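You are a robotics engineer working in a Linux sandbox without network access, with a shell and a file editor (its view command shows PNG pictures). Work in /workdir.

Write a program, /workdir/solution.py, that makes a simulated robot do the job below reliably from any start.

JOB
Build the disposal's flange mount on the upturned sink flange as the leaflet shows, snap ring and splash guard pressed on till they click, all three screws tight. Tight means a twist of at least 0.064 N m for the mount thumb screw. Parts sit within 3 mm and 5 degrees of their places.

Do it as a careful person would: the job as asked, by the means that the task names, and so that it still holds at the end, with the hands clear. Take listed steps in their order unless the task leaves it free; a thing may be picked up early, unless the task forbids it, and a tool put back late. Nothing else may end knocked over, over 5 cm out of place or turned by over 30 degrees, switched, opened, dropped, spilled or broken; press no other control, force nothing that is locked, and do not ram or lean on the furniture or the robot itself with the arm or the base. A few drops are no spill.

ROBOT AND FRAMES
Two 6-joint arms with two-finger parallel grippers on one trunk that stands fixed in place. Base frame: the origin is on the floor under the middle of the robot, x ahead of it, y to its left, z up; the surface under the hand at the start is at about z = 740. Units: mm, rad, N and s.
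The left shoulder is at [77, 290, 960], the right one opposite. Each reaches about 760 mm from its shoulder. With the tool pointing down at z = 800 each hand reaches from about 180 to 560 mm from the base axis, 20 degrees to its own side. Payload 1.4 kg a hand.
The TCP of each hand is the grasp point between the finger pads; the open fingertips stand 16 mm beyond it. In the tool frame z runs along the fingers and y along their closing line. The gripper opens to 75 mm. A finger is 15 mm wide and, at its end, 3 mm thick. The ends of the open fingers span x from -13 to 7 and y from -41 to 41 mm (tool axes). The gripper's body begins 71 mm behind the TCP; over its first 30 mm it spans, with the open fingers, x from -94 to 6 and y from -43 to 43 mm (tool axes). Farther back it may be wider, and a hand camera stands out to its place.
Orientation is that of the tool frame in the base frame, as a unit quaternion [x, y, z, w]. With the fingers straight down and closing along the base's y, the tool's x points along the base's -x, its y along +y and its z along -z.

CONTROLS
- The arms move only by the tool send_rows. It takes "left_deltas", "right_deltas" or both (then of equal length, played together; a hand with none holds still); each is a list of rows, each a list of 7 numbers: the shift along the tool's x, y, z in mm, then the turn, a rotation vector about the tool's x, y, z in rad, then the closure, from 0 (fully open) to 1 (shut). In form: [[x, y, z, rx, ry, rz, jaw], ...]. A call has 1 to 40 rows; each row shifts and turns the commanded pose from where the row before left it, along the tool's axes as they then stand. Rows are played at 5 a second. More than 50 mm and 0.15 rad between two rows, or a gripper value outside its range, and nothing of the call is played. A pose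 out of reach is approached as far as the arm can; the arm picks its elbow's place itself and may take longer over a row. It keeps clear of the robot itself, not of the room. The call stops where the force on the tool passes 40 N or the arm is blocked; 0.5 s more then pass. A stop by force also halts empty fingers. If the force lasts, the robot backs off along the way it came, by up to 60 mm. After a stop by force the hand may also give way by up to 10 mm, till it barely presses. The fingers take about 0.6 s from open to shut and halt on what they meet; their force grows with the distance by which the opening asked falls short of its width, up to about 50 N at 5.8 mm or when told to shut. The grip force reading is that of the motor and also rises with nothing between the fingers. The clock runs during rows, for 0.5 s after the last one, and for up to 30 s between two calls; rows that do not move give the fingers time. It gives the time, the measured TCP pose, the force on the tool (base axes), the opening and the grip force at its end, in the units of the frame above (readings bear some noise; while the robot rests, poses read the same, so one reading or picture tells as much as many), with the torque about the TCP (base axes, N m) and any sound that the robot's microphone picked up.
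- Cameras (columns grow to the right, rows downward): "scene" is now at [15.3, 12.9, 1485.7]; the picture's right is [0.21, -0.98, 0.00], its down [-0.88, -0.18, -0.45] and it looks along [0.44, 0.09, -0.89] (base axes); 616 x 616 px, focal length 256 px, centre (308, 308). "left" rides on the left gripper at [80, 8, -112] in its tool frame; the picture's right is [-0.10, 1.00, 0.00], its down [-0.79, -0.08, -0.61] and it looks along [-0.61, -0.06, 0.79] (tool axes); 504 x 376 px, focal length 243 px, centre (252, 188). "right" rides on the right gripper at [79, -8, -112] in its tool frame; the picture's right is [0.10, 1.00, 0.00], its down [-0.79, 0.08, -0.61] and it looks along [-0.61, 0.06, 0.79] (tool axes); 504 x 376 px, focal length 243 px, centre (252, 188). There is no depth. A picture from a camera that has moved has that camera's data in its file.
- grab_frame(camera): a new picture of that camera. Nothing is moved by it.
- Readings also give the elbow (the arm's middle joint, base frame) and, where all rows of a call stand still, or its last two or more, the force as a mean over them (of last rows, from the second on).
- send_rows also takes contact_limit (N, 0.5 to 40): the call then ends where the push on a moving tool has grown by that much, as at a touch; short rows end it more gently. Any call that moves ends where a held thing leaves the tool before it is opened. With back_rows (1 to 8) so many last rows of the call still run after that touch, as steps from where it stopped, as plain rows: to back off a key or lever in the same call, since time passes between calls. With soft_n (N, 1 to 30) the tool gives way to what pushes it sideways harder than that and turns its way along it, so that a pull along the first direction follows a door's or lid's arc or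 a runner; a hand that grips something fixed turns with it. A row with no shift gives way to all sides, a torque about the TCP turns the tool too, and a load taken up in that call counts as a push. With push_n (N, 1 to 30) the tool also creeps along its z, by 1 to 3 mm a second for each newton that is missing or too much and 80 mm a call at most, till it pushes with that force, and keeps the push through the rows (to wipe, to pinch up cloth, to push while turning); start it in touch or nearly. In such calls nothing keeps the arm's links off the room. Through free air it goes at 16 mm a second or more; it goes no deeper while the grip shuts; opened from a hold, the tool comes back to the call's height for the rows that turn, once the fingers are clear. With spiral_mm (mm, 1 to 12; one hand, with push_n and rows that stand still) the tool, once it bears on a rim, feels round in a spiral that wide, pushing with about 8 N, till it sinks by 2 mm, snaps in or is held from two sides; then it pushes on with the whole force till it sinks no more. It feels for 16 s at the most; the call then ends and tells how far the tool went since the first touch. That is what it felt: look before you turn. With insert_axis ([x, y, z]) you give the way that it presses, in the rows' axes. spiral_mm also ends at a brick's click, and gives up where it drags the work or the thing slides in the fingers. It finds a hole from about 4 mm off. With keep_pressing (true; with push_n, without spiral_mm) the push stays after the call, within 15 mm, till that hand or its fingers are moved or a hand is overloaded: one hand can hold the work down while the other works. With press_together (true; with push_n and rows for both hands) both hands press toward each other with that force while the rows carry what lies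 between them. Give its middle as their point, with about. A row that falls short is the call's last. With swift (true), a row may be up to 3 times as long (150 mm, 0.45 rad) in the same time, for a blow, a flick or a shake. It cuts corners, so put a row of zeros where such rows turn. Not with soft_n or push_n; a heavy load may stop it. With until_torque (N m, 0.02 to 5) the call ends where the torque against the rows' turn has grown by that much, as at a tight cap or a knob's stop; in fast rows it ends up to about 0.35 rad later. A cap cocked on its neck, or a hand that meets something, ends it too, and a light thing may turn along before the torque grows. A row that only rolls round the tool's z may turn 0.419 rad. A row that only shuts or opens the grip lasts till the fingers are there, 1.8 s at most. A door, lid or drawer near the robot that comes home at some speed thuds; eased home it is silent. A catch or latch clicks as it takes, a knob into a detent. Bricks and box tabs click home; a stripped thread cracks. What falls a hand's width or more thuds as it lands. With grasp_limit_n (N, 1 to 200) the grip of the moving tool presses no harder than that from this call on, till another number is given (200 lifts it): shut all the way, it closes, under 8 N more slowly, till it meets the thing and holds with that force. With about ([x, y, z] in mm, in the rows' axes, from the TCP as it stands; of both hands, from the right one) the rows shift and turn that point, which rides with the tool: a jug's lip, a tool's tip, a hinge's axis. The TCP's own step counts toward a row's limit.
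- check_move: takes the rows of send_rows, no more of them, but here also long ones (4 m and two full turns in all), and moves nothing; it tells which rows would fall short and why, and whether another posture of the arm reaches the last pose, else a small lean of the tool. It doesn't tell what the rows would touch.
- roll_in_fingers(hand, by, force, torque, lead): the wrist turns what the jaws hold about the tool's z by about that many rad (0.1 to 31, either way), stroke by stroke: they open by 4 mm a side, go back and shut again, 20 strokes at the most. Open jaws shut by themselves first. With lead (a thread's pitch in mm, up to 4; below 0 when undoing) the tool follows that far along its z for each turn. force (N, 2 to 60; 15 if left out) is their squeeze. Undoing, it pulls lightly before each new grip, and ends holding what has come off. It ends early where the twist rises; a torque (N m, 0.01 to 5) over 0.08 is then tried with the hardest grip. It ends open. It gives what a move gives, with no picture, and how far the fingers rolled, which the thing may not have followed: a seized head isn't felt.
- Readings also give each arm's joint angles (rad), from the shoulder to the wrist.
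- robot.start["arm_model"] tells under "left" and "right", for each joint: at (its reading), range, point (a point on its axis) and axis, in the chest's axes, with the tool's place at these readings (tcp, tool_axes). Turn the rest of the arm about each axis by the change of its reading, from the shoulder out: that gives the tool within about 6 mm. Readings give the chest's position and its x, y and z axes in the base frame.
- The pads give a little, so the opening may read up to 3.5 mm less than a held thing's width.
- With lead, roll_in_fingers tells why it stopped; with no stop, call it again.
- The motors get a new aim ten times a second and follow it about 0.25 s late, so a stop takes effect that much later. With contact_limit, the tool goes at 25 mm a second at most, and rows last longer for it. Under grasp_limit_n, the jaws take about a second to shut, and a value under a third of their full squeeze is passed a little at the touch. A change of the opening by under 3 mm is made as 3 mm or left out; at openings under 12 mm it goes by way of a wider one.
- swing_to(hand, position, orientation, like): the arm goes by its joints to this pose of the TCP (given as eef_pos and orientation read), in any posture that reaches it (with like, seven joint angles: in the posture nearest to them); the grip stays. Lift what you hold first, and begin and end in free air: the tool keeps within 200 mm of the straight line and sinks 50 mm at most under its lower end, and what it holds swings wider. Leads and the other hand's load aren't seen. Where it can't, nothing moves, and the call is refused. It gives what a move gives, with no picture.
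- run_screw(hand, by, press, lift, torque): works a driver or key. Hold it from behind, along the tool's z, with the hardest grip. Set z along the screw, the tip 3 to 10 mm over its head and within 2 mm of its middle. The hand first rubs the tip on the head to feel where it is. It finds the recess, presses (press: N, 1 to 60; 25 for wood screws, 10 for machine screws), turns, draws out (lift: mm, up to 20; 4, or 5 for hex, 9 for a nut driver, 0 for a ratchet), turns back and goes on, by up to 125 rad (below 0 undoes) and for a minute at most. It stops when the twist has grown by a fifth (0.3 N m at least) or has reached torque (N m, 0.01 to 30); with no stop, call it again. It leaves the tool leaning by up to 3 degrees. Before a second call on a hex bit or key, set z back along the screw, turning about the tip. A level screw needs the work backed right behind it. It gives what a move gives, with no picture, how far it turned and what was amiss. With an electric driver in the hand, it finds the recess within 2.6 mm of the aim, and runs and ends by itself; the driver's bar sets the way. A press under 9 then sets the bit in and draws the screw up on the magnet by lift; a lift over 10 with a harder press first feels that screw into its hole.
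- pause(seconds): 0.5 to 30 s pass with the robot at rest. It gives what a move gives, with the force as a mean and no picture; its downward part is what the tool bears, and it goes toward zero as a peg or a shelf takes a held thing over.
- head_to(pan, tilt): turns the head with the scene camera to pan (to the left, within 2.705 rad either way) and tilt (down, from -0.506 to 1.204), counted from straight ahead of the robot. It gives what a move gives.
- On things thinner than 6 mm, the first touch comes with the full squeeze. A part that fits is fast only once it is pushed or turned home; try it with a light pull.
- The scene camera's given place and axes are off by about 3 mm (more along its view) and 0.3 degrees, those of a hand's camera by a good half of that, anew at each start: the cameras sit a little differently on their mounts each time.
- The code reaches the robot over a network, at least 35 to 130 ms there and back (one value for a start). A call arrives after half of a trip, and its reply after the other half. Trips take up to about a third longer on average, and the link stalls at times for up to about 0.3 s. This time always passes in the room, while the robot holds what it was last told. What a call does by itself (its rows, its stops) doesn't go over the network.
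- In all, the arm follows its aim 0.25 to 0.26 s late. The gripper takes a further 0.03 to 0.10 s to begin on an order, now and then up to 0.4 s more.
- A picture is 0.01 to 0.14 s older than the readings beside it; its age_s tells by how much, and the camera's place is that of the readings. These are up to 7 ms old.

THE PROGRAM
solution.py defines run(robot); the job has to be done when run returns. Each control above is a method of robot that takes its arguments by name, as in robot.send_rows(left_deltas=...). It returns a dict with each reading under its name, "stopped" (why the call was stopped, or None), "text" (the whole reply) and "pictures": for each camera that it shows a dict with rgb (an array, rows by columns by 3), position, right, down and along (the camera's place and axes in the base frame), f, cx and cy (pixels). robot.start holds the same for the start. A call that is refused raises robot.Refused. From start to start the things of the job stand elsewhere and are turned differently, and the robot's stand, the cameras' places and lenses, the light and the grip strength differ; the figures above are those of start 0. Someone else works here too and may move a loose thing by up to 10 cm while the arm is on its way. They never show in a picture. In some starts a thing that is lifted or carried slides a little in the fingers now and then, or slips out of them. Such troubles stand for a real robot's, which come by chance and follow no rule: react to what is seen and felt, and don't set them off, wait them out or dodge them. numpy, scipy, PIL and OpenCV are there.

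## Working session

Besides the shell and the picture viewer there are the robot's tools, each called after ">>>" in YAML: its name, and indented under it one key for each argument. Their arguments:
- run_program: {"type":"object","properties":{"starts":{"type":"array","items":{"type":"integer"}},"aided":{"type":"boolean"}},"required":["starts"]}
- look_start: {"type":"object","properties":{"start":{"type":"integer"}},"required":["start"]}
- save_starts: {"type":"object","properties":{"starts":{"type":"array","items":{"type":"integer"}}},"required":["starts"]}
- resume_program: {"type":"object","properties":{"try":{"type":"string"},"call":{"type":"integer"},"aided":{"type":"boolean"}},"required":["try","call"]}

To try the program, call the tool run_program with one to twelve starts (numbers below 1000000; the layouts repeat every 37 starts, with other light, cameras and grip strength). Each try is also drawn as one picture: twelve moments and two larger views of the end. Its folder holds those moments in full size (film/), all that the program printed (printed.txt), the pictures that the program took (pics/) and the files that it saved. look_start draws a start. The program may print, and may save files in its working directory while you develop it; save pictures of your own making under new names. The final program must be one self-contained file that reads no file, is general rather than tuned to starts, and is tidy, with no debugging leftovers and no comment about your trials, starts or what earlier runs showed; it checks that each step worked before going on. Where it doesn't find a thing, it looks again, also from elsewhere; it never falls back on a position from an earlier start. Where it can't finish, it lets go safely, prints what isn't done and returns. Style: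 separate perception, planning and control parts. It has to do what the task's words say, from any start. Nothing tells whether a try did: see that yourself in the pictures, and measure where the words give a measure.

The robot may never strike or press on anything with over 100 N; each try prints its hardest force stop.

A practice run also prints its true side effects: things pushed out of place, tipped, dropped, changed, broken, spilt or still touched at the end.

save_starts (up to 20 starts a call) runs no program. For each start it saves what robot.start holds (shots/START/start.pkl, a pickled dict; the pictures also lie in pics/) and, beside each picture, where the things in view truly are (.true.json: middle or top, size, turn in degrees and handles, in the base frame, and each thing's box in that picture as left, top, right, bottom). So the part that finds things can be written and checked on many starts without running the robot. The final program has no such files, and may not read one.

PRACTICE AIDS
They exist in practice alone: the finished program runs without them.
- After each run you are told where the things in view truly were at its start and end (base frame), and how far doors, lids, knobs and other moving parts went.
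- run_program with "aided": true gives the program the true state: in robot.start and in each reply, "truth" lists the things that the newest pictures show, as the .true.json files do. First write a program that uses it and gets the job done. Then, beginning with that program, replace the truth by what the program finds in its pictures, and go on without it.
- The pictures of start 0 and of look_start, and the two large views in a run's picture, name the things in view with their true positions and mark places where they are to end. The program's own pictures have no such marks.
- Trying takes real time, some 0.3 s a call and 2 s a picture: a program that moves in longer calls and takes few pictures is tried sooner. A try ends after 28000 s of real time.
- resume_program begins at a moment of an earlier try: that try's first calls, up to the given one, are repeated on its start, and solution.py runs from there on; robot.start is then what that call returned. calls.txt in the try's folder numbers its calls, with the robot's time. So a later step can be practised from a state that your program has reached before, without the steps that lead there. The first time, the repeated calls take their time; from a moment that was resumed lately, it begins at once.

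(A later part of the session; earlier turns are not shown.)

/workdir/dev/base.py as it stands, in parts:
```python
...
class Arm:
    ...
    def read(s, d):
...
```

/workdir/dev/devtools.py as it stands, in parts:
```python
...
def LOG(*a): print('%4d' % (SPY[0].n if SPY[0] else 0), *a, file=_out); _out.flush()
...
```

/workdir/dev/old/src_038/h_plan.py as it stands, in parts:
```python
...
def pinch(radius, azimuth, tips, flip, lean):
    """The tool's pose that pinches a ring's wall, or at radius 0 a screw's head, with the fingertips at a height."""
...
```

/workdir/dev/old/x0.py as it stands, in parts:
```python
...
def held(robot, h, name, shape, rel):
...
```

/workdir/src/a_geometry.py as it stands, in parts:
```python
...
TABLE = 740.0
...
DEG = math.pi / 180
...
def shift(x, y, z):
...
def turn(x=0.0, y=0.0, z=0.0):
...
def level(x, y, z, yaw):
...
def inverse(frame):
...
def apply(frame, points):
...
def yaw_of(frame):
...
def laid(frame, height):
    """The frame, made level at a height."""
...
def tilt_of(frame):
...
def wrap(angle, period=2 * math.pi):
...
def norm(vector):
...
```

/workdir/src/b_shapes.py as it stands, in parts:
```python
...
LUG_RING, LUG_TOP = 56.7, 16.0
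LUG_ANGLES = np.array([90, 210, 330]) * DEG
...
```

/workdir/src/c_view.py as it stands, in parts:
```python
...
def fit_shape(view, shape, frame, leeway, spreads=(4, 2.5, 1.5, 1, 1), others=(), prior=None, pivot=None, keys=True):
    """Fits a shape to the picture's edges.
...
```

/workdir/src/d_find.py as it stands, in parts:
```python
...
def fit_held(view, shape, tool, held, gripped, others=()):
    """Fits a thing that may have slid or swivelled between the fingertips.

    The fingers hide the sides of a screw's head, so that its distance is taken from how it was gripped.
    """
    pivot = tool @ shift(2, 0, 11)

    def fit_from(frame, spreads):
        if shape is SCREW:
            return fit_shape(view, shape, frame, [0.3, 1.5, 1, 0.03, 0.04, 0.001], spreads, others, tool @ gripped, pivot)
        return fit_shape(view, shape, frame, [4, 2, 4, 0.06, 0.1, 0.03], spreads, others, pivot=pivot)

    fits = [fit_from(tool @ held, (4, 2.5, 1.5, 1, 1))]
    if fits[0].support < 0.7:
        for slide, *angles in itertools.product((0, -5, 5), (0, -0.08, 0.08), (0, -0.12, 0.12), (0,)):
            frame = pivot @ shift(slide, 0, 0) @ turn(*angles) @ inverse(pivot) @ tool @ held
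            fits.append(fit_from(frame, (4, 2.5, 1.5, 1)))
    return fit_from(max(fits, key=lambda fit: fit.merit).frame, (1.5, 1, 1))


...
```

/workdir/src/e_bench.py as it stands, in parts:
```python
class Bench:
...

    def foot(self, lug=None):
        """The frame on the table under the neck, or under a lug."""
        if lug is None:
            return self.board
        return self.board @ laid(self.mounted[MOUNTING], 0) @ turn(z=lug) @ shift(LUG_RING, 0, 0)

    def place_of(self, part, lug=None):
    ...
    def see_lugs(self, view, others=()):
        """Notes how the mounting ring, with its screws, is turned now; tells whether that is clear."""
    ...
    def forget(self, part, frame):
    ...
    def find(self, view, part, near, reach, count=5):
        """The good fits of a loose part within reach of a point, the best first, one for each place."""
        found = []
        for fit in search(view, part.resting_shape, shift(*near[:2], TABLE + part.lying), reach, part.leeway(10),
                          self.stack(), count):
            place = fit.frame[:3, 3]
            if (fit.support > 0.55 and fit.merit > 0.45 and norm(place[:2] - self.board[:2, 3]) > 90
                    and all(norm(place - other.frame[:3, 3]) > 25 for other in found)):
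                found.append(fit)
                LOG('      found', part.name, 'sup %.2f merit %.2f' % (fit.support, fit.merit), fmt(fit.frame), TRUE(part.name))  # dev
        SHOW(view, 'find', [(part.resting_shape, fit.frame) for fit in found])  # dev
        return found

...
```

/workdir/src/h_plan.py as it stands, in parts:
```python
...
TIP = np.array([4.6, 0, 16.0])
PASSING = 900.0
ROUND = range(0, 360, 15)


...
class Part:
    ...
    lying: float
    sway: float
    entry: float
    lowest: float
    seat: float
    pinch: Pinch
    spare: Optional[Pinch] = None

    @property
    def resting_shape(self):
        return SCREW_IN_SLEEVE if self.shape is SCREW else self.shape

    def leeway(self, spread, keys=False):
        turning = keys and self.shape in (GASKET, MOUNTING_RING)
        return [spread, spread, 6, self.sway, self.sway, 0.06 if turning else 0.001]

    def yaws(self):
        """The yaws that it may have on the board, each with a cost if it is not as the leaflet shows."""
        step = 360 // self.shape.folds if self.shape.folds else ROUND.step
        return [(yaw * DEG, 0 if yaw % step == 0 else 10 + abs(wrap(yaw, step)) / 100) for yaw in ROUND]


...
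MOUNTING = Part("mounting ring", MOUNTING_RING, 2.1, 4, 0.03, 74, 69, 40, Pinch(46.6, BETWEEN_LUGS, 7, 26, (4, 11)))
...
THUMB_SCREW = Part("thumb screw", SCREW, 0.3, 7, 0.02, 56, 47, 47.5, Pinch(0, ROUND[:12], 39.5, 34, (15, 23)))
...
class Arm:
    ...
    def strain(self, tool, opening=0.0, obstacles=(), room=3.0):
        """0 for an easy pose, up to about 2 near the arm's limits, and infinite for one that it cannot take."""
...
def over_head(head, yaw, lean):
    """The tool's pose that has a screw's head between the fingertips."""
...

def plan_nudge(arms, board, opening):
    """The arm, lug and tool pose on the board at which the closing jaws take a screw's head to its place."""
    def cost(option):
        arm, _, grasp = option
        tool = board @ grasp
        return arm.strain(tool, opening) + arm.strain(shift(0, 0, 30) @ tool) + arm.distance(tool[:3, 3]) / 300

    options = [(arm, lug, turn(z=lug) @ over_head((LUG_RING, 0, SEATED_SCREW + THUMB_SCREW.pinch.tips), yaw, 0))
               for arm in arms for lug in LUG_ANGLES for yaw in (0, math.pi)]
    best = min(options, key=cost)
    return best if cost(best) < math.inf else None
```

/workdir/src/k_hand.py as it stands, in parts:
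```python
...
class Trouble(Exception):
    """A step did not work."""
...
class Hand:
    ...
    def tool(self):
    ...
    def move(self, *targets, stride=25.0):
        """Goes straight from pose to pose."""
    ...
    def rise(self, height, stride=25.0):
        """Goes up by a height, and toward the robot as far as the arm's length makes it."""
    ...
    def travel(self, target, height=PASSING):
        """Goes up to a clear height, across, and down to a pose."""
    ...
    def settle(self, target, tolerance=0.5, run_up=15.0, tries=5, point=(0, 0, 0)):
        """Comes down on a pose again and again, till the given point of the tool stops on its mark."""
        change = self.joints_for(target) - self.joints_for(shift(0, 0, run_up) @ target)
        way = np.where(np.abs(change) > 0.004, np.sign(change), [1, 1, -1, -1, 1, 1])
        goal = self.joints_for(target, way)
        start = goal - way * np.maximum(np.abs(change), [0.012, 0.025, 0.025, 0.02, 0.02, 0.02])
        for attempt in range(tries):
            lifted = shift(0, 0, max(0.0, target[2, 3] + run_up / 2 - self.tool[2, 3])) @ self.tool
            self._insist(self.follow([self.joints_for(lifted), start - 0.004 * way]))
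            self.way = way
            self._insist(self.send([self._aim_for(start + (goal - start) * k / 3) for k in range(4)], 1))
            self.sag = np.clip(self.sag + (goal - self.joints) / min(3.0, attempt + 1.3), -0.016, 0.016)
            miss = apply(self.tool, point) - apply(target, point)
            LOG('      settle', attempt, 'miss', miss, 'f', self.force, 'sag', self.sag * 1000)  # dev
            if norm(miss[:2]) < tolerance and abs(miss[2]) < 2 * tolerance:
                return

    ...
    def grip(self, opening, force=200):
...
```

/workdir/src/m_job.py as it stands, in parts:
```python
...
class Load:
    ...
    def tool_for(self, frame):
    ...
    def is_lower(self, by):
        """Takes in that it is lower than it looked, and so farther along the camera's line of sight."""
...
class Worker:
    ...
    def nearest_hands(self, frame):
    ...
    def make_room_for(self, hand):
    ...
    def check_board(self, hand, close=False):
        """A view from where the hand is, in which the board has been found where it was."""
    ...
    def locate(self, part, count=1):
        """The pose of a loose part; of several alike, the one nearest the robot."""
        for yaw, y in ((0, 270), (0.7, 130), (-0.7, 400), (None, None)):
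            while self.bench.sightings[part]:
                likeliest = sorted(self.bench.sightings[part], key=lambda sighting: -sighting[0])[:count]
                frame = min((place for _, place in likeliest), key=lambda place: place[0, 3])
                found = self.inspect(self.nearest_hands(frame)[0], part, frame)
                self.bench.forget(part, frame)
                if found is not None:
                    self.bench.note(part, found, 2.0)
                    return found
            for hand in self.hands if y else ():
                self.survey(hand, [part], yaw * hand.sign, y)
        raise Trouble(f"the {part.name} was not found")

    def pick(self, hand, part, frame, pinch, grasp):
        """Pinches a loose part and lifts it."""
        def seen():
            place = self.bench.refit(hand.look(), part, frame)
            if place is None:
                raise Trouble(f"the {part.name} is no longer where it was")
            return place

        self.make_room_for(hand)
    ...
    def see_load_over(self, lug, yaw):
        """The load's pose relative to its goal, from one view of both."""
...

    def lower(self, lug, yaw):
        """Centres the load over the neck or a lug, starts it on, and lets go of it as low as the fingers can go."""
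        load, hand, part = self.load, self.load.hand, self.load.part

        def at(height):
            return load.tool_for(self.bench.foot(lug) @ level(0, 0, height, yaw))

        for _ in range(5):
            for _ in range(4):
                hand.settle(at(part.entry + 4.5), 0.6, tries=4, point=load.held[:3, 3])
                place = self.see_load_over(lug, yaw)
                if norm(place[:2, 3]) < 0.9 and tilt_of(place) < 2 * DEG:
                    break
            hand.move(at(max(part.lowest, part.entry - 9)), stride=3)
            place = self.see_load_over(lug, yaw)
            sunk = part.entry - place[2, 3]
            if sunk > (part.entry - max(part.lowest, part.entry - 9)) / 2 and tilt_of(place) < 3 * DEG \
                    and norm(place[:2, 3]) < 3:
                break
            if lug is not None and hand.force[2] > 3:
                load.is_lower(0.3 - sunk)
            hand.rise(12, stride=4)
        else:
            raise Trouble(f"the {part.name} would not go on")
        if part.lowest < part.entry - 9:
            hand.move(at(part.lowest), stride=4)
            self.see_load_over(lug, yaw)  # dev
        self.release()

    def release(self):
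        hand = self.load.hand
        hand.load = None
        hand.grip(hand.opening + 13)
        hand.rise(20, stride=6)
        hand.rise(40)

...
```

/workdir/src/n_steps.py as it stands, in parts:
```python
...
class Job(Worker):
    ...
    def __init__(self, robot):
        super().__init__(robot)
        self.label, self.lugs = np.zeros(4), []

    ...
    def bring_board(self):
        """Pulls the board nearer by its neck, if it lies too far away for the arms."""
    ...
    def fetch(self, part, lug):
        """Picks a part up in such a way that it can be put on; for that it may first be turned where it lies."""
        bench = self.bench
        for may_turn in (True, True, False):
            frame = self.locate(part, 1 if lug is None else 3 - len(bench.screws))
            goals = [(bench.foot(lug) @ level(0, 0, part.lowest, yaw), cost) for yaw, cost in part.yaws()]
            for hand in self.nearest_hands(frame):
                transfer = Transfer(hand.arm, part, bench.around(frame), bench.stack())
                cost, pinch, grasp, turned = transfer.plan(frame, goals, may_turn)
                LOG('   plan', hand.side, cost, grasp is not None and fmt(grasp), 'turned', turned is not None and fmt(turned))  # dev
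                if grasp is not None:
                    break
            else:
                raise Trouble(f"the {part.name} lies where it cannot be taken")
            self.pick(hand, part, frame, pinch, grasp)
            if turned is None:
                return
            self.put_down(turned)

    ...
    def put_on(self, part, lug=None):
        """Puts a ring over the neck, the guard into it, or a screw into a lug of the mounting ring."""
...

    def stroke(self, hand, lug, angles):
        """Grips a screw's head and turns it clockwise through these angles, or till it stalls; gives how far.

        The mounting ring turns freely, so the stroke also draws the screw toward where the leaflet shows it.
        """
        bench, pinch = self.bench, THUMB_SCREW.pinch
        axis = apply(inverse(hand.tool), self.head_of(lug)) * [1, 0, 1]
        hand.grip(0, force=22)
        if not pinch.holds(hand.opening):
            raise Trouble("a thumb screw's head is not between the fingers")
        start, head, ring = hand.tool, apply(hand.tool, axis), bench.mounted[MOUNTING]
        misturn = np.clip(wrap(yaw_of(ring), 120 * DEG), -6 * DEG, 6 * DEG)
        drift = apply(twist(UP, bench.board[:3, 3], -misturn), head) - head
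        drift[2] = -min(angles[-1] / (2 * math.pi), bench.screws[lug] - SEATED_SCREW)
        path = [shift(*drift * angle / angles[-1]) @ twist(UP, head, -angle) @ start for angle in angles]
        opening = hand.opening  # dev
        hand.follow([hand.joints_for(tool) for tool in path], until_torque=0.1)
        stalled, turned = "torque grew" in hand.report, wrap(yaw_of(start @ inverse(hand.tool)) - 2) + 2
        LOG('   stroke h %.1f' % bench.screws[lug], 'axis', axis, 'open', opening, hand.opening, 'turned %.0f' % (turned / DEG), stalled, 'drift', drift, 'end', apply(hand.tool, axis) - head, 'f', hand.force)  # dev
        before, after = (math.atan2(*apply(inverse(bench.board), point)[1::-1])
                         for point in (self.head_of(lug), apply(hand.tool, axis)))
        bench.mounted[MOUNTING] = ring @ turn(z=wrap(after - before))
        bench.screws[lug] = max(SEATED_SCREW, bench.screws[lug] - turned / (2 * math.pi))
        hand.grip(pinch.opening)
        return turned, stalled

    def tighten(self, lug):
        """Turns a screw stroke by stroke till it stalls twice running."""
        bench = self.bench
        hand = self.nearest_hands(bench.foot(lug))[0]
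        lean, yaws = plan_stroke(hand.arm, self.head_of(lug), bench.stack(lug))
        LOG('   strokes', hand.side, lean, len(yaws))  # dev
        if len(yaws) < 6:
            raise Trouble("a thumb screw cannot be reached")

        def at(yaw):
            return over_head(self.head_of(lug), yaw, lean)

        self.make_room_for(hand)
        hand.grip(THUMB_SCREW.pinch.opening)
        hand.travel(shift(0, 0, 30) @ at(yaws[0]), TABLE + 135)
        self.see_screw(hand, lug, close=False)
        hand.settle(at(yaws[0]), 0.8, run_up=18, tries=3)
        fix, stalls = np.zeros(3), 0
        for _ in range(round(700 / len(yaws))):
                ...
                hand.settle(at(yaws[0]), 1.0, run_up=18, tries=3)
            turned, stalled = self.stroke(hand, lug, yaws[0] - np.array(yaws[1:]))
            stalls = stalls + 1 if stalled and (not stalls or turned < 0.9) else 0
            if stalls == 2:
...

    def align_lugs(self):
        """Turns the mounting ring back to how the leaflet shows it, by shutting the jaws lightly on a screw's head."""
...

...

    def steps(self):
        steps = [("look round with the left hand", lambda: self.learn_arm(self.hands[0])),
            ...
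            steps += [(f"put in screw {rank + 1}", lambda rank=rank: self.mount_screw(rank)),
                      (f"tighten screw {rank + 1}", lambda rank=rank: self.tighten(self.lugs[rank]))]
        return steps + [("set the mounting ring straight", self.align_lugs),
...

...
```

```bash
cd /workdir; python3 dev/s1.py 040 | cut -c1-150 | head -190
```

```text
runs/040_start0/out.txt
   246 CHECKPOINT put in screw 1 t=353
      251    plan right 0.13819635700804422 [0.7 -0.7 55.5 | yaw -45.0 tilt -0.0,0.0] turned False
      269    goal 195.0 0.09601365055546696
      278     est 0.3 0.7 61.7 tilt 0.4,-0.4 f [-0.8  0.5  0.6]  true 1 55 62 2 sup 0.75 key 0.61
      280 --> est -1.6 0.9 47.7 tilt 0.3,-0.2 f [-0.7  0.8  0.9]  true 1 56 48 0 sup 0.77 key 0.60
   377 CHECKPOINT put in screw 2 t=614
      382    plan right 0.1 [-0.0 -0.4 55.7 | yaw 90.0 tilt -0.0,-9.9] turned False
      399    goal 0.0 0.0
      408     est 0.8 -0.0 60.2 tilt -0.5,0.4 f [ 0.2 -0.9  0.4]  true -53 -20 58 1 sup 0.78 key 0.67
      410 --> est 0.8 -3.0 48.6 tilt -0.6,1.4 f [1.3 1.4 4.9]  true -53 -19 48 0 sup 0.81 key 0.64
      416     est -0.7 1.1 61.6 tilt 0.2,-0.1 f [ 0.1 -0.4  0.9]  true -50 -25 52 2 sup 0.70 key 0.70
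      425     est 0.5 -0.3 64.4 tilt 0.1,0.3 f [1.6 1.8 6. ]  true -52 -24 56 1 sup 0.65 key 0.64
      427     est 0.2 1.4 63.4 tilt -0.1,-2.9 f [ 0.8  0.1 10.8]  true -52 -24 56 2 sup 0.66 key 0.69
      437     est -0.5 0.5 61.8 tilt 0.4,-0.5 f [0.2 0.2 0.2]  true -53 -19 60 1 sup 0.74 key 0.67
      439 --> est 0.7 -2.1 48.4 tilt -0.5,0.7 f [1.2 0.2 4.6]  true -54 -18 48 0 sup 0.82 key 0.57
   524 CHECKPOINT put in screw 3 t=897
      529    plan right 1.2 [-0.0 -3.0 55.9 | yaw 90.0 tilt -0.0,-26.0] turned False
      544    goal 239.99999999999997 0.0
      555     est 1.2 1.6 62.3 tilt -0.2,0.3 f [-0.8 -0.3 -0.5]  true 49 -32 62 3 sup 0.78 key 0.47
      562     est -0.6 -0.2 61.0 tilt 0.0,0.5 f [-1.3 -2.4  0.4]  true 50 -30 60 3 sup 0.73 key 0.24
      564 --> est 0.3 -0.5 48.2 tilt -0.1,-1.2 f [1.2 1.9 3. ]  true 49 -30 48 0 sup 0.79 key 0.33
runs/040_start1/out.txt
   304 CHECKPOINT put in screw 1 t=422
      309    plan right 0.5 [-0.0 1.9 55.8 | yaw -90.0 tilt -0.0,19.6] turned False
      326    goal 270.0 0.0
      337     est -1.6 -0.6 60.1 tilt 0.0,-0.2 f [1.9 1.  0. ]  true -45 -27 58 2 sup 0.78 key 0.69
      340     est -0.1 -0.2 61.3 tilt -0.0,0.1 f [-0.3  0.1  0.7]  true -47 -26 58 2 sup 0.79 key 0.67
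      342 --> est -0.8 3.8 49.0 tilt 0.3,-1.1 f [-0.4 -0.7  4.2]  true -49 -28 48 0 sup 0.77 key 0.50
      352     est 2.1 -3.7 67.0 tilt -0.5,2.2 f [0.3 0.6 5.4]  true -42 -20 60 2 sup 0.80 key 0.73
      361     est 2.2 -2.0 67.3 tilt -0.6,0.8 f [0.4 0.7 8.6]  true -43 -21 60 1 sup 0.75 key 0.77
      370     est 1.6 1.2 62.7 tilt -0.5,-0.9 f [-1.7 -2.4  4.5]  true -45 -23 56 2 sup 0.78 key 0.68
      379     est -0.4 0.2 63.0 tilt 0.0,1.5 f [1.2 0.7 6.1]  true -45 -25 56 2 sup 0.79 key 0.68
      381     est 0.9 -1.4 63.2 tilt -0.3,1.1 f [-2.  -3.1  5.5]  true -43 -23 56 2 sup 0.84 key 0.73
      391     est 1.8 1.6 61.2 tilt -0.4,-1.2 f [-0.7  0.5 -0.7]  true -50 -26 60 4 sup 0.76 key 0.67
      400     est 0.6 1.3 59.0 tilt 0.3,0.4 f [-0.5 -0.9  0.2]  true -50 -27 58 2 sup 0.77 key 0.68
      409     est -1.4 -0.3 61.3 tilt -0.1,0.0 f [-0.9 -0.9 -0.2]  true -47 -28 60 2 sup 0.82 key 0.69
      418     est -0.9 0.9 60.0 tilt -0.1,-0.2 f [1.3 0.7 0.5]  true -49 -28 58 2 sup 0.79 key 0.71
      420 --> est -0.7 0.6 48.4 tilt -0.1,2.4 f [-2.  -1.8  2.8]  true -49 -28 48 0 sup 0.78 key 0.54
   506 CHECKPOINT put in screw 2 t=778
      511    plan right 1.2 [-0.0 3.0 55.9 | yaw -90.0 tilt -0.0,26.0] turned False
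      527    goal 165.0 0.0
      538     est -1.0 -0.3 61.7 tilt 0.5,-0.3 f [ 0.3 -0.1  0.6]  true 41 -40 60 3 sup 0.79 key 0.70
      547 --> est -0.7 1.1 58.2 tilt 0.2,-0.3 f [-0.4  0.1  0.5]  true 41 -41 56 3 sup 0.81 key 0.65
      556     est 0.4 0.2 61.8 tilt 0.1,0.0 f [ 0.6  0.2 -0.3]  true 40 -39 60 2 sup 0.78 key 0.77
      558 --> est -0.3 1.3 48.5 tilt -0.2,1.3 f [ 0.2 -0.6  3.4]  true 40 -40 48 0 sup 0.85 key 0.62
   666 CHECKPOINT put in screw 3 t=1065
      671    plan right 2.9199042272320597 [-1.1 4.2 56.0 | yaw -75.0 tilt -8.5,31.7] turned False
      691    goal 59.99999999999999 0.5267604418792822
      695    goal 59.99999999999999 0.7850548003985365
      698    goal 59.99999999999999 0.936471618499525
      700    goal 59.99999999999999 1.086901185942942
      703    goal 0.0 inf
      718 TROUBLE the thumb screw cannot be put on as it is held carry
      728    plan right 3.247396433771144 [-1.1 4.2 56.0 | yaw -75.0 tilt -8.5,31.7] turned False
      745    goal 0.0 inf
      762 TROUBLE the thumb screw cannot be put on as it is held carry
      776    plan right inf False turned False
      776    plan left inf False turned False
      776 TROUBLE the thumb screw lies where it cannot be taken put_on
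      790    plan right inf False turned False
      790    plan left inf False turned False
      790 TROUBLE the thumb screw lies where it cannot be taken put_on
runs/040_start13/out.txt
   359 CHECKPOINT put in screw 1 t=498
      364    plan right 0.39084232763011106 [-0.0 0.4 55.7 | yaw -90.0 tilt -0.0,9.9] turned False
      379    goal 255.0 0.27045858543358414
      392     est 0.3 1.1 61.5 tilt -0.0,-0.3 f [-1.3 -0.7 -0.2]  true 48 -28 60 1 sup 0.67 key 0.58
      401     est -0.0 -0.3 62.1 tilt 1.0,0.4 f [ 0.5  0.1 -0.5]  true 47 -27 62 0 sup 0.62 key 0.55
      403 --> est 3.2 -1.8 55.9 tilt -0.1,1.1 f [1.2 0.2 5.2]  true 45 -29 56 1 sup 0.68 key 0.59
      413     est 1.2 0.1 61.0 tilt -0.4,-0.9 f [ 0.1  0.5 -0.2]  true 47 -28 60 2 sup 0.72 key 0.60
      418     est -0.8 0.0 61.4 tilt 0.6,0.0 f [ 0.3 -0.1  0.4]  true 48 -27 62 1 sup 0.66 key 0.60
      420 --> est -1.2 1.2 47.5 tilt -0.6,0.8 f [-0.5 -0.8  3. ]  true 48 -29 48 0 sup 0.59 key 0.55
   527 CHECKPOINT put in screw 2 t=831
      532    plan right 1.6043498047008529 [-0.0 3.0 55.9 | yaw -90.0 tilt -0.0,26.0] turned False
      549    goal 45.0 0.627919036413497
      562     est 2.8 1.8 60.1 tilt 0.2,-0.2 f [ 0.3 -1.   0.5]  true -58 -11 60 3 sup 0.80 key 0.45
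      571     est 0.3 3.6 61.0 tilt -0.1,-1.3 f [ 0.  -1.  -0.9]  true -56 -9 62 3 sup 0.80 key 0.41
      580     est -0.3 2.6 58.7 tilt -0.0,0.0 f [-2.2 -1.7 -0.6]  true -55 -8 60 2 sup 0.81 key 0.40
      589     est 0.8 0.4 58.7 tilt -0.2,-0.5 f [-2.5 -1.3  0.6]  true -57 -8 58 2 sup 0.79 key 0.47
      591 --> est 0.7 -0.4 46.9 tilt -0.2,1.1 f [1.7 1.6 1.2]  true -58 -8 48 0 sup 0.70 key 0.33
   671 CHECKPOINT put in screw 3 t=1108
      676    plan right 1.2 [-0.0 3.0 55.9 | yaw -90.0 tilt -0.0,26.0] turned False
      693    goal 150.0 0.031910493840881404
      706     est 1.4 4.1 59.7 tilt 0.2,-0.3 f [0.5 0.5 0.5]  true 14 53 58 2 sup 0.85 key 0.77
      715     est 0.5 1.5 59.8 tilt -0.2,-0.6 f [-0.8 -1.1 -0.7]  true 13 55 58 2 sup 0.88 key 0.71
      724 --> est 0.8 2.7 56.6 tilt -0.2,-0.0 f [-1.1 -1.2 -1.3]  true 14 54 56 2 sup 0.88 key 0.72
      733 --> est 1.1 3.1 57.9 tilt 0.2,-0.6 f [ 1.4  1.3 -0.6]  true 14 54 56 3 sup 0.83 key 0.81
      735 --> est -1.1 0.5 48.3 tilt 0.1,1.3 f [ 1.5 -0.1  0.9]  true 11 56 48 0 sup 0.81 key 0.66
runs/040_start18/out.txt
   283 CHECKPOINT put in screw 1 t=392
      288    plan right 0.1 [-0.0 0.4 55.7 | yaw -90.0 tilt -0.0,9.9] turned False
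      301    goal 225.0 0.0
      314     est 0.2 1.0 61.5 tilt -0.7,-0.8 f [0.1 0.5 1.2]  true 49 -27 60 2 sup 0.61 key 0.53
      317     est -0.4 -0.4 60.5 tilt -0.1,0.3 f [ 0.1 -1.1  0.2]  true 49 -26 60 1 sup 0.55 key 0.59
      319 --> est -0.8 3.5 48.1 tilt 0.8,-1.5 f [0.8 0.1 3.8]  true 51 -28 48 0 sup 0.60 key 0.56
      329     est 2.1 -2.4 67.6 tilt -0.2,2.4 f [ 0.9  0.7 10.8]  true 46 -20 60 2 sup 0.58 key 0.58
      338     est 0.2 0.7 63.2 tilt 0.3,-0.3 f [ 1.5 -1.2  7.8]  true 47 -21 56 1 sup 0.61 key 0.55
      340     est 0.5 0.8 63.1 tilt -0.1,0.1 f [ 0.5 -0.6 14.2]  true 48 -22 56 1 sup 0.58 key 0.52
      350     est -0.0 1.3 58.6 tilt -0.1,-0.7 f [-0.1  0.3  0.4]  true 50 -26 58 1 sup 0.62 key 0.53
      355     est 0.5 -0.8 60.4 tilt -0.3,0.8 f [0.7 1.5 0.7]  true 50 -25 58 1 sup 0.56 key 0.60
      364     est -0.5 -0.9 60.7 tilt 0.4,-0.6 f [ 0.5 -0.2  0.1]  true 50 -24 60 1 sup 0.65 key 0.59
      367     est -0.5 0.5 60.8 tilt -0.1,-0.4 f [ 0.4 -0.6 -0.2]  true 51 -25 60 1 sup 0.61 key 0.58
      369 --> est 0.9 0.3 56.9 tilt 0.1,-1.0 f [1.2 0.3 8.4]  true 49 -25 56 1 sup 0.61 key 0.56
      373     est -0.3 -0.8 60.2 tilt -0.3,-0.1 f [-1.   1.3 -0.2]  true 50 -25 60 1 sup 0.58 key 0.58
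      375 --> est 1.2 -1.4 55.8 tilt -0.6,0.7 f [0.4 0.5 5.5]  true 49 -25 56 2 sup 0.59 key 0.59
      385     est -1.9 2.5 59.7 tilt 0.6,-1.7 f [-0.2 -0.7 -0.8]  true 52 -26 60 1 sup 0.65 key 0.59
      392     est -0.4 -0.7 60.8 tilt 0.3,0.8 f [ 0.2  0.4 -0.4]  true 50 -25 60 2 sup 0.63 key 0.57
      394 --> est 1.6 0.6 56.0 tilt -0.2,0.2 f [1.  0.8 8. ]  true 49 -26 56 2 sup 0.57 key 0.57
      395 TROUBLE the thumb screw would not go on put_on
      396    goal 210.0 0.0
      403     est -0.3 0.4 60.9 tilt 0.9,-0.1 f [-0.6 -0.1 -0.4]  true 50 -27 60 1 sup 0.63 key 0.62
      405 --> est -1.3 2.9 47.7 tilt 0.1,-2.0 f [0.8 1.3 1.5]  true 51 -28 48 0 sup 0.54 key 0.57
      409     est 1.9 -0.0 60.8 tilt -0.7,1.9 f [0.6 0.8 0.1]  true 49 -26 60 2 sup 0.60 key 0.60
      418     est -0.4 -0.1 60.8 tilt 0.9,0.0 f [-0.2 -0.1  0.3]  true 51 -25 60 0 sup 0.60 key 0.59
      420 --> est -1.5 2.8 47.5 tilt 0.1,-2.2 f [-0.1  0.5  3.2]  true 51 -26 48 0 sup 0.57 key 0.51
      430     est 1.4 1.7 63.7 tilt -0.7,-0.3 f [ 0.3 -0.6  7.8]  true 49 -21 56 2 sup 0.65 key 0.55
      439 --> est -1.8 -0.4 52.0 tilt 0.2,-0.1 f [ 0.2 -0.4  0.4]  true 52 -18 44 2 sup 0.45 key 0.48
      448     est 0.1 -3.1 62.9 tilt -0.3,3.2 f [ 0.6 -0.3  5.6]  true 49 -20 56 3 sup 0.69 key 0.55
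      457     est 0.2 1.0 64.2 tilt 0.1,-2.8 f [-0.4 -1.5  6.9]  true 49 -20 56 1 sup 0.63 key 0.60
      459     est 0.2 1.5 63.8 tilt -0.5,0.1 f [ 0.6  0.  11.4]  true 50 -22 56 3 sup 0.59 key 0.55
      469     est -0.6 -1.6 58.7 tilt 0.4,2.1 f [0.5 0.9 0.6]  true 50 -26 58 2 sup 0.61 key 0.59
      476     est 0.4 0.2 60.1 tilt 0.4,-0.1 f [ 0.7 -0.2  0.2]  true 49 -26 60 1 sup 0.57 key 0.56
      478 --> est 1.5 0.6 55.9 tilt -0.3,-1.1 f [1.5 0.9 7.1]  true 49 -26 56 1 sup 0.57 key 0.56
      482     est -0.5 -1.1 60.5 tilt 0.5,1.1 f [0.6 0.5 0.9]  true 50 -26 60 2 sup 0.65 key 0.54
      485     est 0.9 0.5 60.7 tilt -0.2,0.2 f [ 0.5 -0.4  0. ]  true 49 -27 60 1 sup 0.61 key 0.55
      488     est 0.8 -0.7 61.0 tilt -0.6,0.5 f [0.2 0.9 0.3]  true 50 -26 60 1 sup 0.57 key 0.56
      497 --> est -0.9 0.5 58.1 tilt 0.1,-0.6 f [-1.5 -0.8  0. ]  true 50 -27 58 1 sup 0.61 key 0.55
      499 --> est 0.9 -0.6 56.1 tilt 0.4,0.3 f [1.9 0.9 7. ]  true 49 -26 56 0 sup 0.58 key 0.58
      500 TROUBLE the thumb screw would not go on put_on
      501    goal 210.0 0.0
      508     est 1.2 0.6 61.0 tilt 0.6,-0.5 f [-0.1 -0.4  0.9]  true 48 -27 60 1 sup 0.65 key 0.59
      515     est -0.6 -0.0 61.0 tilt 0.2,-0.3 f [1.6 1.4 0.6]  true 51 -26 60 1 sup 0.55 key 0.60
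      517 --> est -1.0 1.7 47.1 tilt 0.4,-0.9 f [1.  1.5 4.2]  true 51 -28 48 0 sup 0.55 key 0.50
   594 CHECKPOINT put in screw 2 t=901
      599    plan right 1.2 [-0.0 -3.0 55.9 | yaw 90.0 tilt -0.0,-26.0] turned False
      603 TROUBLE the thumb screw is no longer where it was pick
      613    plan right 1.2 [-0.0 -3.0 55.9 | yaw 90.0 tilt -0.0,-26.0] turned False
      628    goal 225.0 0.0
      641     est 1.0 1.4 61.1 tilt -0.2,-1.1 f [ 0.1 -0.4  0.3]  true -54 6 62 1 sup 0.69 key 0.56
      644     est -0.0 -0.2 59.5 tilt 0.0,1.1 f [0.2 0.7 0.3]  true -55 5 62 0 sup 0.69 key 0.40
      646 --> est -0.2 1.5 45.2 tilt -0.7,-0.0 f [2.5 3.3 0.7]  true -56 4 48 0 sup 0.78 key 0.20
   731 CHECKPOINT put in screw 3 t=1178
      736    plan right 0.5 [-0.0 -1.9 55.8 | yaw 90.0 tilt -0.0,-19.6] turned False
      754    goal 0.0 0.0
      767     est 1.1 -1.2 59.3 tilt 0.3,1.5 f [0.7 0.  0.3]  true 37 46 62 0 sup 0.71 key 0.57
      776     est 0.8 1.6 61.5 tilt -0.3,-1.0 f [ 0.4 -0.4 -0.5]  true 34 47 64 1 sup 0.74 key 0.54
      779     est 0.7 -0.8 60.7 tilt -0.4,0.4 f [ 1.5 -0.3  0.7]  true 36 46 62 1 sup 0.72 key 0.64
      784     est 0.4 0.2 60.9 tilt 0.0,-0.4 f [0.4 0.7 0.6]  true 35 46 62 1 sup 0.75 key 0.56
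      786 --> est -0.2 1.8 48.9 tilt 0.4,-1.0 f [-0.1  0.4  0.4]  true 35 46 50 1 sup 0.71 key 0.52
runs/040_start24/out.txt
   267 CHECKPOINT put in screw 1 t=377
      272    plan right 0.5 [-0.0 1.9 55.8 | yaw -90.0 tilt -0.0,19.6] turned False
      289    goal 210.0 0.0
      300     est -0.7 -0.2 59.9 tilt 0.9,-0.2 f [1.7 1.  0.4]  true 48 -26 58 3 sup 0.81 key 0.70
      302 --> est -1.2 3.3 48.6 tilt 1.1,-0.6 f [-0.5  1.6  1.6]  true 48 -28 48 0 sup 0.71 key 0.65
      306     est 1.7 0.8 61.5 tilt -0.3,-0.7 f [-1.1 -1.3 -0.5]  true 47 -25 60 1 sup 0.81 key 0.68
      309     est 0.1 -0.3 60.4 tilt 0.0,0.5 f [ 0.6 -0.3  0.6]  true 48 -24 60 2 sup 0.83 key 0.66
      311 --> est -0.3 0.6 56.9 tilt 0.4,0.3 f [0.1 1.1 5.5]  true 48 -25 56 1 sup 0.82 key 0.69
      321     est 0.3 0.8 62.0 tilt 0.1,-0.1 f [ 1.2 -0.2  0.7]  true 48 -26 62 1 sup 0.72 key 0.73
      323 --> est 1.4 -2.7 56.4 tilt -0.4,3.2 f [-0.9 -0.3  5.9]  true 47 -25 56 2 sup 0.80 key 0.71
      331     est -0.1 0.9 60.1 tilt 0.3,-0.5 f [0.7 0.3 0.1]  true 48 -27 60 2 sup 0.76 key 0.76
      333 --> est -0.6 0.5 48.2 tilt 0.4,1.1 f [-0.4 -0.9  1.7]  true 49 -27 48 0 sup 0.76 key 0.67
   413 CHECKPOINT put in screw 2 t=672
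      418    plan right 2.5 [-1.1 4.2 56.0 | yaw -75.0 tilt -8.5,31.7] turned False
      435    goal 29.999999999999996 0.0
      448     est -1.6 1.8 61.6 tilt 0.7,-1.3 f [ 0.3 -1.4  0.3]  true -56 1 62 4 sup 0.81 key 0.58
      457     est -0.3 -1.7 61.2 tilt -0.5,2.2 f [ 0.8 -0.7  0.1]  true -57 2 60 2 sup 0.89 key 0.62
      464     est 0.3 1.1 59.1 tilt 0.2,-1.3 f [1.8 1.6 0.2]  true -58 1 58 5 sup 0.86 key 0.67
      467     est -0.3 1.4 60.1 tilt 0.7,-1.5 f [1.3 0.6 1.4]  true -58 1 60 3 sup 0.79 key 0.47
      469 --> est -0.1 0.7 47.8 tilt 0.2,1.4 f [0.2 1.1 2.2]  true -58 1 48 0 sup 0.78 key 0.37
   548 CHECKPOINT put in screw 3 t=934
      553    plan right 1.2 [-0.0 -3.0 55.9 | yaw 90.0 tilt -0.0,-26.0] turned False
      568    goal 330.0 0.0
      581     est 1.6 2.5 63.8 tilt 0.6,-1.0 f [-0.3  1.   0. ]  true 30 52 62 2 sup 0.81 key 0.86
      590 --> est 0.9 1.4 57.1 tilt -0.7,0.4 f [-2.8 -3.7 -0.2]  true 29 50 56 3 sup 0.76 key 0.56
      599     est 0.0 -1.6 59.6 tilt -0.2,0.2 f [-2.3 -1.9 -0.8]  true 30 48 58 3 sup 0.83 key 0.79
      608     est -0.8 0.7 60.6 tilt -0.1,0.5 f [ 0.  -0.9  0.3]  true 28 49 60 2 sup 0.80 key 0.66
      610 --> est -0.1 1.3 56.6 tilt -0.1,-0.8 f [1.2 1.2 3.9]  true 29 50 56 2 sup 0.81 key 0.81
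      620     est -0.5 -1.1 59.0 tilt -0.3,0.0 f [2.4 2.5 0.8]  true 29 47 58 2 sup 0.81 key 0.88
      629     est -0.7 2.6 60.1 tilt 0.9,-0.6 f [-2.  -1.7  0.9]  true 29 50 60 2 sup 0.81 key 0.79
      638 --> est 0.5 -1.1 57.9 tilt -0.8,0.7 f [-2.1 -1.9 -0.5]  true 30 48 58 3 sup 0.80 key 0.67
      647     est 1.1 -1.0 60.0 tilt 0.2,0.4 f [-0.8 -0.5 -0.4]  true 31 48 60 2 sup 0.83 key 0.79
      649 --> est 0.4 -1.1 47.8 tilt 0.3,-1.4 f [0.  1.  0.5]  true 30 49 48 0 sup 0.82 key 0.53
runs/040_start31/out.txt
   328 CHECKPOINT put in screw 1 t=454
      333    plan right 0.1 [-0.0 0.4 55.7 | yaw -90.0 tilt -0.0,9.9] turned False
      348    goal 0.0 0.0
      361     est -1.2 1.5 59.8 tilt -0.3,-0.4 f [ 0.   0.6 -0.8]  true -0 56 60 2 sup 0.88 key 0.80
      370     est 1.7 -0.3 59.8 tilt 0.1,-0.3 f [-0.4 -0.6  0.1]  true 1 59 60 1 sup 0.79 key 0.83
```

```bash
cd /workdir; python3 - <<'EOF'
import re
def sub(f, a, b, n=1):
    s = open(f).read(); assert s.count(a) >= 1, (f, a); open(f, 'w').write(s.replace(a, b, n))
# planner
s = open('src/h_plan.py').read()
i = s.index('def plan_nudge')
s = s[:i] + '''def plan_lug(arm, ring, lugs, may_turn):
    """The one of these lugs on which the arm can best work, and by how much to turn the mounting ring for that."""
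    def cost(option):
        lug, angle = option
        distance = arm.distance(apply(ring @ turn(z=lug + angle), (LUG_RING, 0, 0)))
        return max(0, distance - 440) + distance / 50 + 12 * bool(angle) + abs(angle) / DEG / 6

    return min(itertools.product(lugs, np.arange(-120, 121, 10) * DEG if may_turn else [0.0]), key=cost)


def plan_push(arms, ring, screws, angle):
    """How open jaws can lead a screw's head round the neck.

    Gives the arm, the tool's pose on the mounting ring, and as much of the angle as it can go; or None.
    """
    def cost(option):
        arm, grasp, awkward = option
        tools = [ring @ turn(z=way) @ grasp for way in (0, angle / 2, angle + math.copysign(12 * DEG, angle))]
        return awkward + sum(arm.strain(tool, CAGE) + arm.strain(shift(0, 0, 30) @ tool)
                             + arm.distance(tool[:3, 3]) / 300 for tool in tools)

    options = [(arm, turn(z=lug) @ over_head((LUG_RING, 0, height + THUMB_SCREW.pinch.tips), side + skew, lean),
                abs(skew) + 2 * lean)
               for arm in arms for lug, height in screws.items() for side in (0, math.pi)
               for skew in (0, -20 * DEG, 20 * DEG) for lean in (0, 14 * DEG)]
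    for most in (70 * DEG, 35 * DEG, 15 * DEG):
        angle = float(np.clip(angle, -most, most))
        best = min(options, key=cost)
        if cost(best) < math.inf:
            return best[0], best[1], angle
    return None
'''
s = s.replace("PASSING = 900.0\n", "PASSING = 900.0\nCAGE = 30.0\n")
open('src/h_plan.py', 'w').write(s)

sub('src/k_hand.py', '-0.016, 0.016', '-0.025, 0.025')
sub('src/e_bench.py', '''        return self.board @ laid(self.mounted[MOUNTING], 0) @ turn(z=lug) @ shift(LUG_RING, 0, 0)
''', '''        return self.board @ turn(z=self.ring_yaw + lug) @ shift(LUG_RING, 0, 0)
''')
sub('src/e_bench.py', '''    def foot(self, lug=None):''', '''    @property
    def ring_yaw(self):
        """How the mounting ring is turned on the board."""
        return yaw_of(self.mounted[MOUNTING])

    @ring_yaw.setter
    def ring_yaw(self, yaw):
        self.mounted[MOUNTING] = level(*self.mounted[MOUNTING][:3, 3], yaw)

    def foot(self, lug=None):''')
sub('src/e_bench.py', "norm(place[:2] - self.board[:2, 3]) > 90\n", "norm(place[:2] - self.board[:2, 3]) > 90 and place[0] < 700\n")
sub('src/d_find.py', '''        return fit_shape(view, shape, frame, [4, 2, 4, 0.06, 0.1, 0.03], spreads, others, pivot=pivot)
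''', '''        slide, swivel = (4, 0.03) if shape.tabs else (1.2, 0.15)
        return fit_shape(view, shape, frame, [slide, 2, 4, 0.06, 0.1, swivel], spreads, others, pivot=pivot)
''')
sub('src/d_find.py', '''            frame = pivot @ shift(slide, 0, 0) @ turn(*angles) @ inverse(pivot) @ tool @ held
''', '''            frame = pivot @ shift(slide, 0, 0) @ turn(*angles) @ inverse(pivot) @ tool @ held
''')

s = open('src/m_job.py').read()
i, j = s.index('    def lower(self'), s.index('    def release(self')
s = s[:i] + '''    def lower(self, lug, yaw):
        """Centres the load over the neck or a lug, starts it on, and lets go of it as low as the fingers can go.

        Each time that it lands on the rim, the aim is put right by where it landed, and later also varied a little.
        """
        load, hand, part = self.load, self.load.hand, self.load.part
        depth, correction = min(9, part.entry - part.lowest), np.zeros(2)

        def at(height, aside=(0, 0)):
            return load.tool_for(self.bench.foot(lug) @ turn(z=yaw) @ shift(*aside, height))

        for attempt in range(12):
            aside = correction + (attempt > 2) * np.array([math.cos(2.4 * attempt), math.sin(2.4 * attempt)])
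            for _ in range(4):
                hand.settle(at(part.entry + 3.5, aside), 0.6, tries=4, point=load.held[:3, 3])
                place = self.see_load_over(lug, yaw)
                if norm(place[:2, 3] - aside) < 1.0 and tilt_of(place) < 2 * DEG:
                    break
            hand.move(at(part.entry - depth, aside), stride=3)
            place = self.see_load_over(lug, yaw)
            sunk = part.entry - place[2, 3]
            if sunk > depth / 2 and (norm(place[:2, 3]) < 6 if lug else norm(place[:2, 3]) < 3 and tilt_of(place) < 3 * DEG):
                break
            correction = np.clip(correction - 0.4 * (place[:2, 3] - aside + correction), -2, 2)
            if lug and abs(sunk) < depth / 2 and hand.force[2] > 3:
                load.is_lower(0.7 * (0.3 - sunk))
            hand.rise(12, stride=4)
        else:
            raise Trouble(f"the {part.name} would not go on")
        LOG('   attempts', attempt + 1)  # dev
        if part.lowest < part.entry - depth:
            hand.move(at(part.lowest), stride=4)
        self.release()

''' + s[j:]
s = s.replace('''    def pick(self, hand, part''', '''    def feeder(self, part):
        """The hand on whose side a loose part lies."""
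        sightings = self.bench.sightings[part]
        return self.nearest_hands(max(sightings, key=lambda sighting: sighting[0])[1] if sightings else self.locate(part))[0]

    def pick(self, hand, part''')
open('src/m_job.py', 'w').write(s)

s = open('src/n_steps.py').read()
i, j = s.index('    def align_lugs(self'), s.index('    def steps(self')
s = s[:i] + '''    def push_ring(self, hand, grasp, goal):
        """Sets the open jaws round a screw's head and leads it on till the mounting ring has this yaw."""
        bench = self.bench

        def at(yaw):
            return bench.board @ turn(z=yaw) @ grasp

        self.make_room_for(hand)
        hand.grip(CAGE)
        hand.travel(shift(0, 0, 30) @ at(bench.ring_yaw), TABLE + 135)
        bench.see_lugs(self.check_board(hand))
        hand.settle(at(bench.ring_yaw), 1.0, run_up=18, tries=3)
        way, play = np.sign(wrap(goal - bench.ring_yaw)), (CAGE / 2 - 9.7) / LUG_RING
        lead = play
        for _ in range(6):
            here = yaw_of(inverse(bench.board) @ hand.tool @ inverse(grasp))
            angle = wrap(goal + way * lead - here)
            hand.move(*(at(here + angle * share) for share in np.linspace(0, 1, 2 + int(abs(angle) / 0.1))[1:]), stride=4)
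            fingers = apply(inverse(bench.board) @ hand.tool, TIP)[:2] @ [1, 1j] / (apply(grasp, TIP)[:2] @ [1, 1j])
            bench.ring_yaw = np.angle(fingers) - way * play
            bench.see_lugs(self.check_board(hand, close=True))
            short = way * wrap(goal - bench.ring_yaw)
            LOG('   pushed: short %.1f lead %.1f fingers %.1f' % (short / DEG, lead / DEG, np.angle(fingers) / DEG), hand.force)  # dev
            if short < 1.2 * DEG:
                break
            lead += min(0.8 * short, 8 * DEG)
        hand.move(at(bench.ring_yaw), stride=4)
        hand.rise(30, stride=10)
        bench.see_lugs(self.check_board(hand))

    def turn_ring(self, angle, tolerance):
        """Turns the mounting ring, which stays free on the neck, by its screws."""
        bench, goal = self.bench, self.bench.ring_yaw + angle
        for _ in range(7):
            angle = wrap(goal - bench.ring_yaw)
            LOG('   ring to go %.1f' % (angle / DEG))  # dev
            if abs(angle) < tolerance:
                return
            plan = plan_push([hand.arm for hand in self.hands], bench.board @ turn(z=bench.ring_yaw), bench.screws, angle)
            if plan is None:
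                break
            arm, grasp, angle = plan
            hand = next(hand for hand in self.hands if hand.arm is arm)
            self.push_ring(hand, turn(z=0) @ grasp, bench.ring_yaw + angle)
        raise Trouble("the mounting ring does not turn")

    def offer_lug(self, hand, lugs):
        """Chooses one of these lugs, and turns it toward the hand if it is too far away."""
        bench = self.bench
        lug, angle = plan_lug(hand.arm, bench.board @ turn(z=bench.ring_yaw), lugs, bool(bench.screws))
        LOG('   lug', lug / DEG, 'turn', angle / DEG)  # dev
        self.turn_ring(angle, 9 * DEG)
        return lug

    def mount_screw(self, rank):
        bench = self.bench
        if len(bench.screws) == rank and not self.load:
            self.bring_board()
            self.lug = self.offer_lug(self.feeder(THUMB_SCREW), [lug for lug in LUG_ANGLES if lug not in bench.screws])
        self.put_on(THUMB_SCREW, self.lug)

    def align_lugs(self):
        """Turns the mounting ring to how the leaflet shows it."""
        self.turn_ring(-wrap(self.bench.ring_yaw, 120 * DEG), 2.2 * DEG)

''' + s[j:]
s = s.replace("turn(z=0) @ grasp", "grasp")
s = s.replace("self.label, self.lugs = np.zeros(4), []", "self.label, self.lug = np.zeros(4), None")
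s = s.replace("lambda rank=rank: self.tighten(self.lugs[rank])", "lambda: self.tighten(self.lug)")
s = s.replace('''            else:
                raise Trouble(f"the {part.name} lies where it cannot be taken")''', '''            else:
                bench.forget(part, frame)
                raise Trouble(f"the {part.name} lies where it cannot be taken")''')
s = s.replace("def stroke(self, hand, lug, angles):", "def stroke(self, hand, lug, angles, ring_yaw):")
s = s.replace("so the stroke also draws the screw toward where the leaflet shows it.", "so the stroke also draws it toward the yaw that it should keep.")
s = s.replace('''        start, head, ring = hand.tool, apply(hand.tool, axis), bench.mounted[MOUNTING]
        misturn = np.clip(wrap(yaw_of(ring), 120 * DEG), -6 * DEG, 6 * DEG)''', '''        start, head = hand.tool, apply(hand.tool, axis)
        misturn = np.clip(wrap(bench.ring_yaw - ring_yaw), -6 * DEG, 6 * DEG)''')
s = s.replace("bench.mounted[MOUNTING] = ring @ turn(z=wrap(after - before))", "bench.ring_yaw += wrap(after - before)")
s = s.replace('''        hand = self.nearest_hands(bench.foot(lug))[0]
        lean, yaws''', '''        hand = self.nearest_hands(bench.foot(lug))[0]
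        self.offer_lug(hand, [lug])
        lean, yaws''')
s = s.replace("fix, stalls = np.zeros(3), 0", "fix, stalls, ring_yaw = np.zeros(3), 0, bench.ring_yaw")
s = s.replace("yaws[0] - np.array(yaws[1:]))", "yaws[0] - np.array(yaws[1:]), ring_yaw)")
open('src/n_steps.py', 'w').write(s)
EOF
./mk.sh 99 /workdir/runs/040_start1/ck0666.pkl
```

```text
built
```

>>> resume_program:
  try: "040_start1"
  call: 666
  aided: true

```text
start 1: the program ran to its end; ended at 1704 s after 412 calls; force stops 0; side effects: none; picture: runs/043_start1/film.png
truly, at the start (base frame, mm): upturned sink flange middle [487.0, 87.0, 777.0], turned -18.0 degrees; fiber gasket middle [428.0, 448.0, 760.0], turned 65.0 degrees; backup ring middle [593.0, 361.0, 750.0], turned -93.0 degrees; mounting ring middle [619.0, -180.0, 752.0], turned -85.0 degrees; snap ring middle [381.0, -192.0, 759.0], turned 139.0 degrees; mount thumb screw middle [415.0, -312.0, 773.0], turned -85.0 degrees; mount thumb screw middle [465.0, -308.0, 773.0], turned -85.0 degrees; mount thumb screw middle [515.0, -304.0, 773.0], turned -85.0 degrees; splash guard middle [579.0, -297.0, 754.0], turned -85.0 degrees; mounting ring tray middle [534.0, -227.0, 751.0], turned -85.0 degrees; backup ring tray middle [518.0, 365.0, 746.0], turned -93.0 degrees
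truly, at the end (base frame, mm): upturned sink flange middle [467.0, 96.0, 777.0], turned -17.0 degrees; fiber gasket middle [473.0, 101.0, 782.0], turned 43.0 degrees; backup ring middle [467.0, 97.0, 783.0], turned -126.0 degrees; mounting ring middle [460.0, 95.0, 788.0], turned 103.0 degrees; snap ring middle [467.0, 96.0, 804.0], turned -18.0 degrees; mount thumb screw middle [505.0, 55.0, 807.0], turned 147.0 degrees; mount thumb screw middle [483.0, 151.0, 807.0], turned 156.0 degrees; mount thumb screw middle [410.0, 84.0, 807.0], turned 32.0 degrees; splash guard middle [467.0, 96.0, 817.0], turned 42.0 degrees; backup ring tray middle [518.0, 365.0, 746.0], turned -93.0 degrees; mounting ring tray middle [534.0, -227.0, 751.0], turned -85.0 degrees
```

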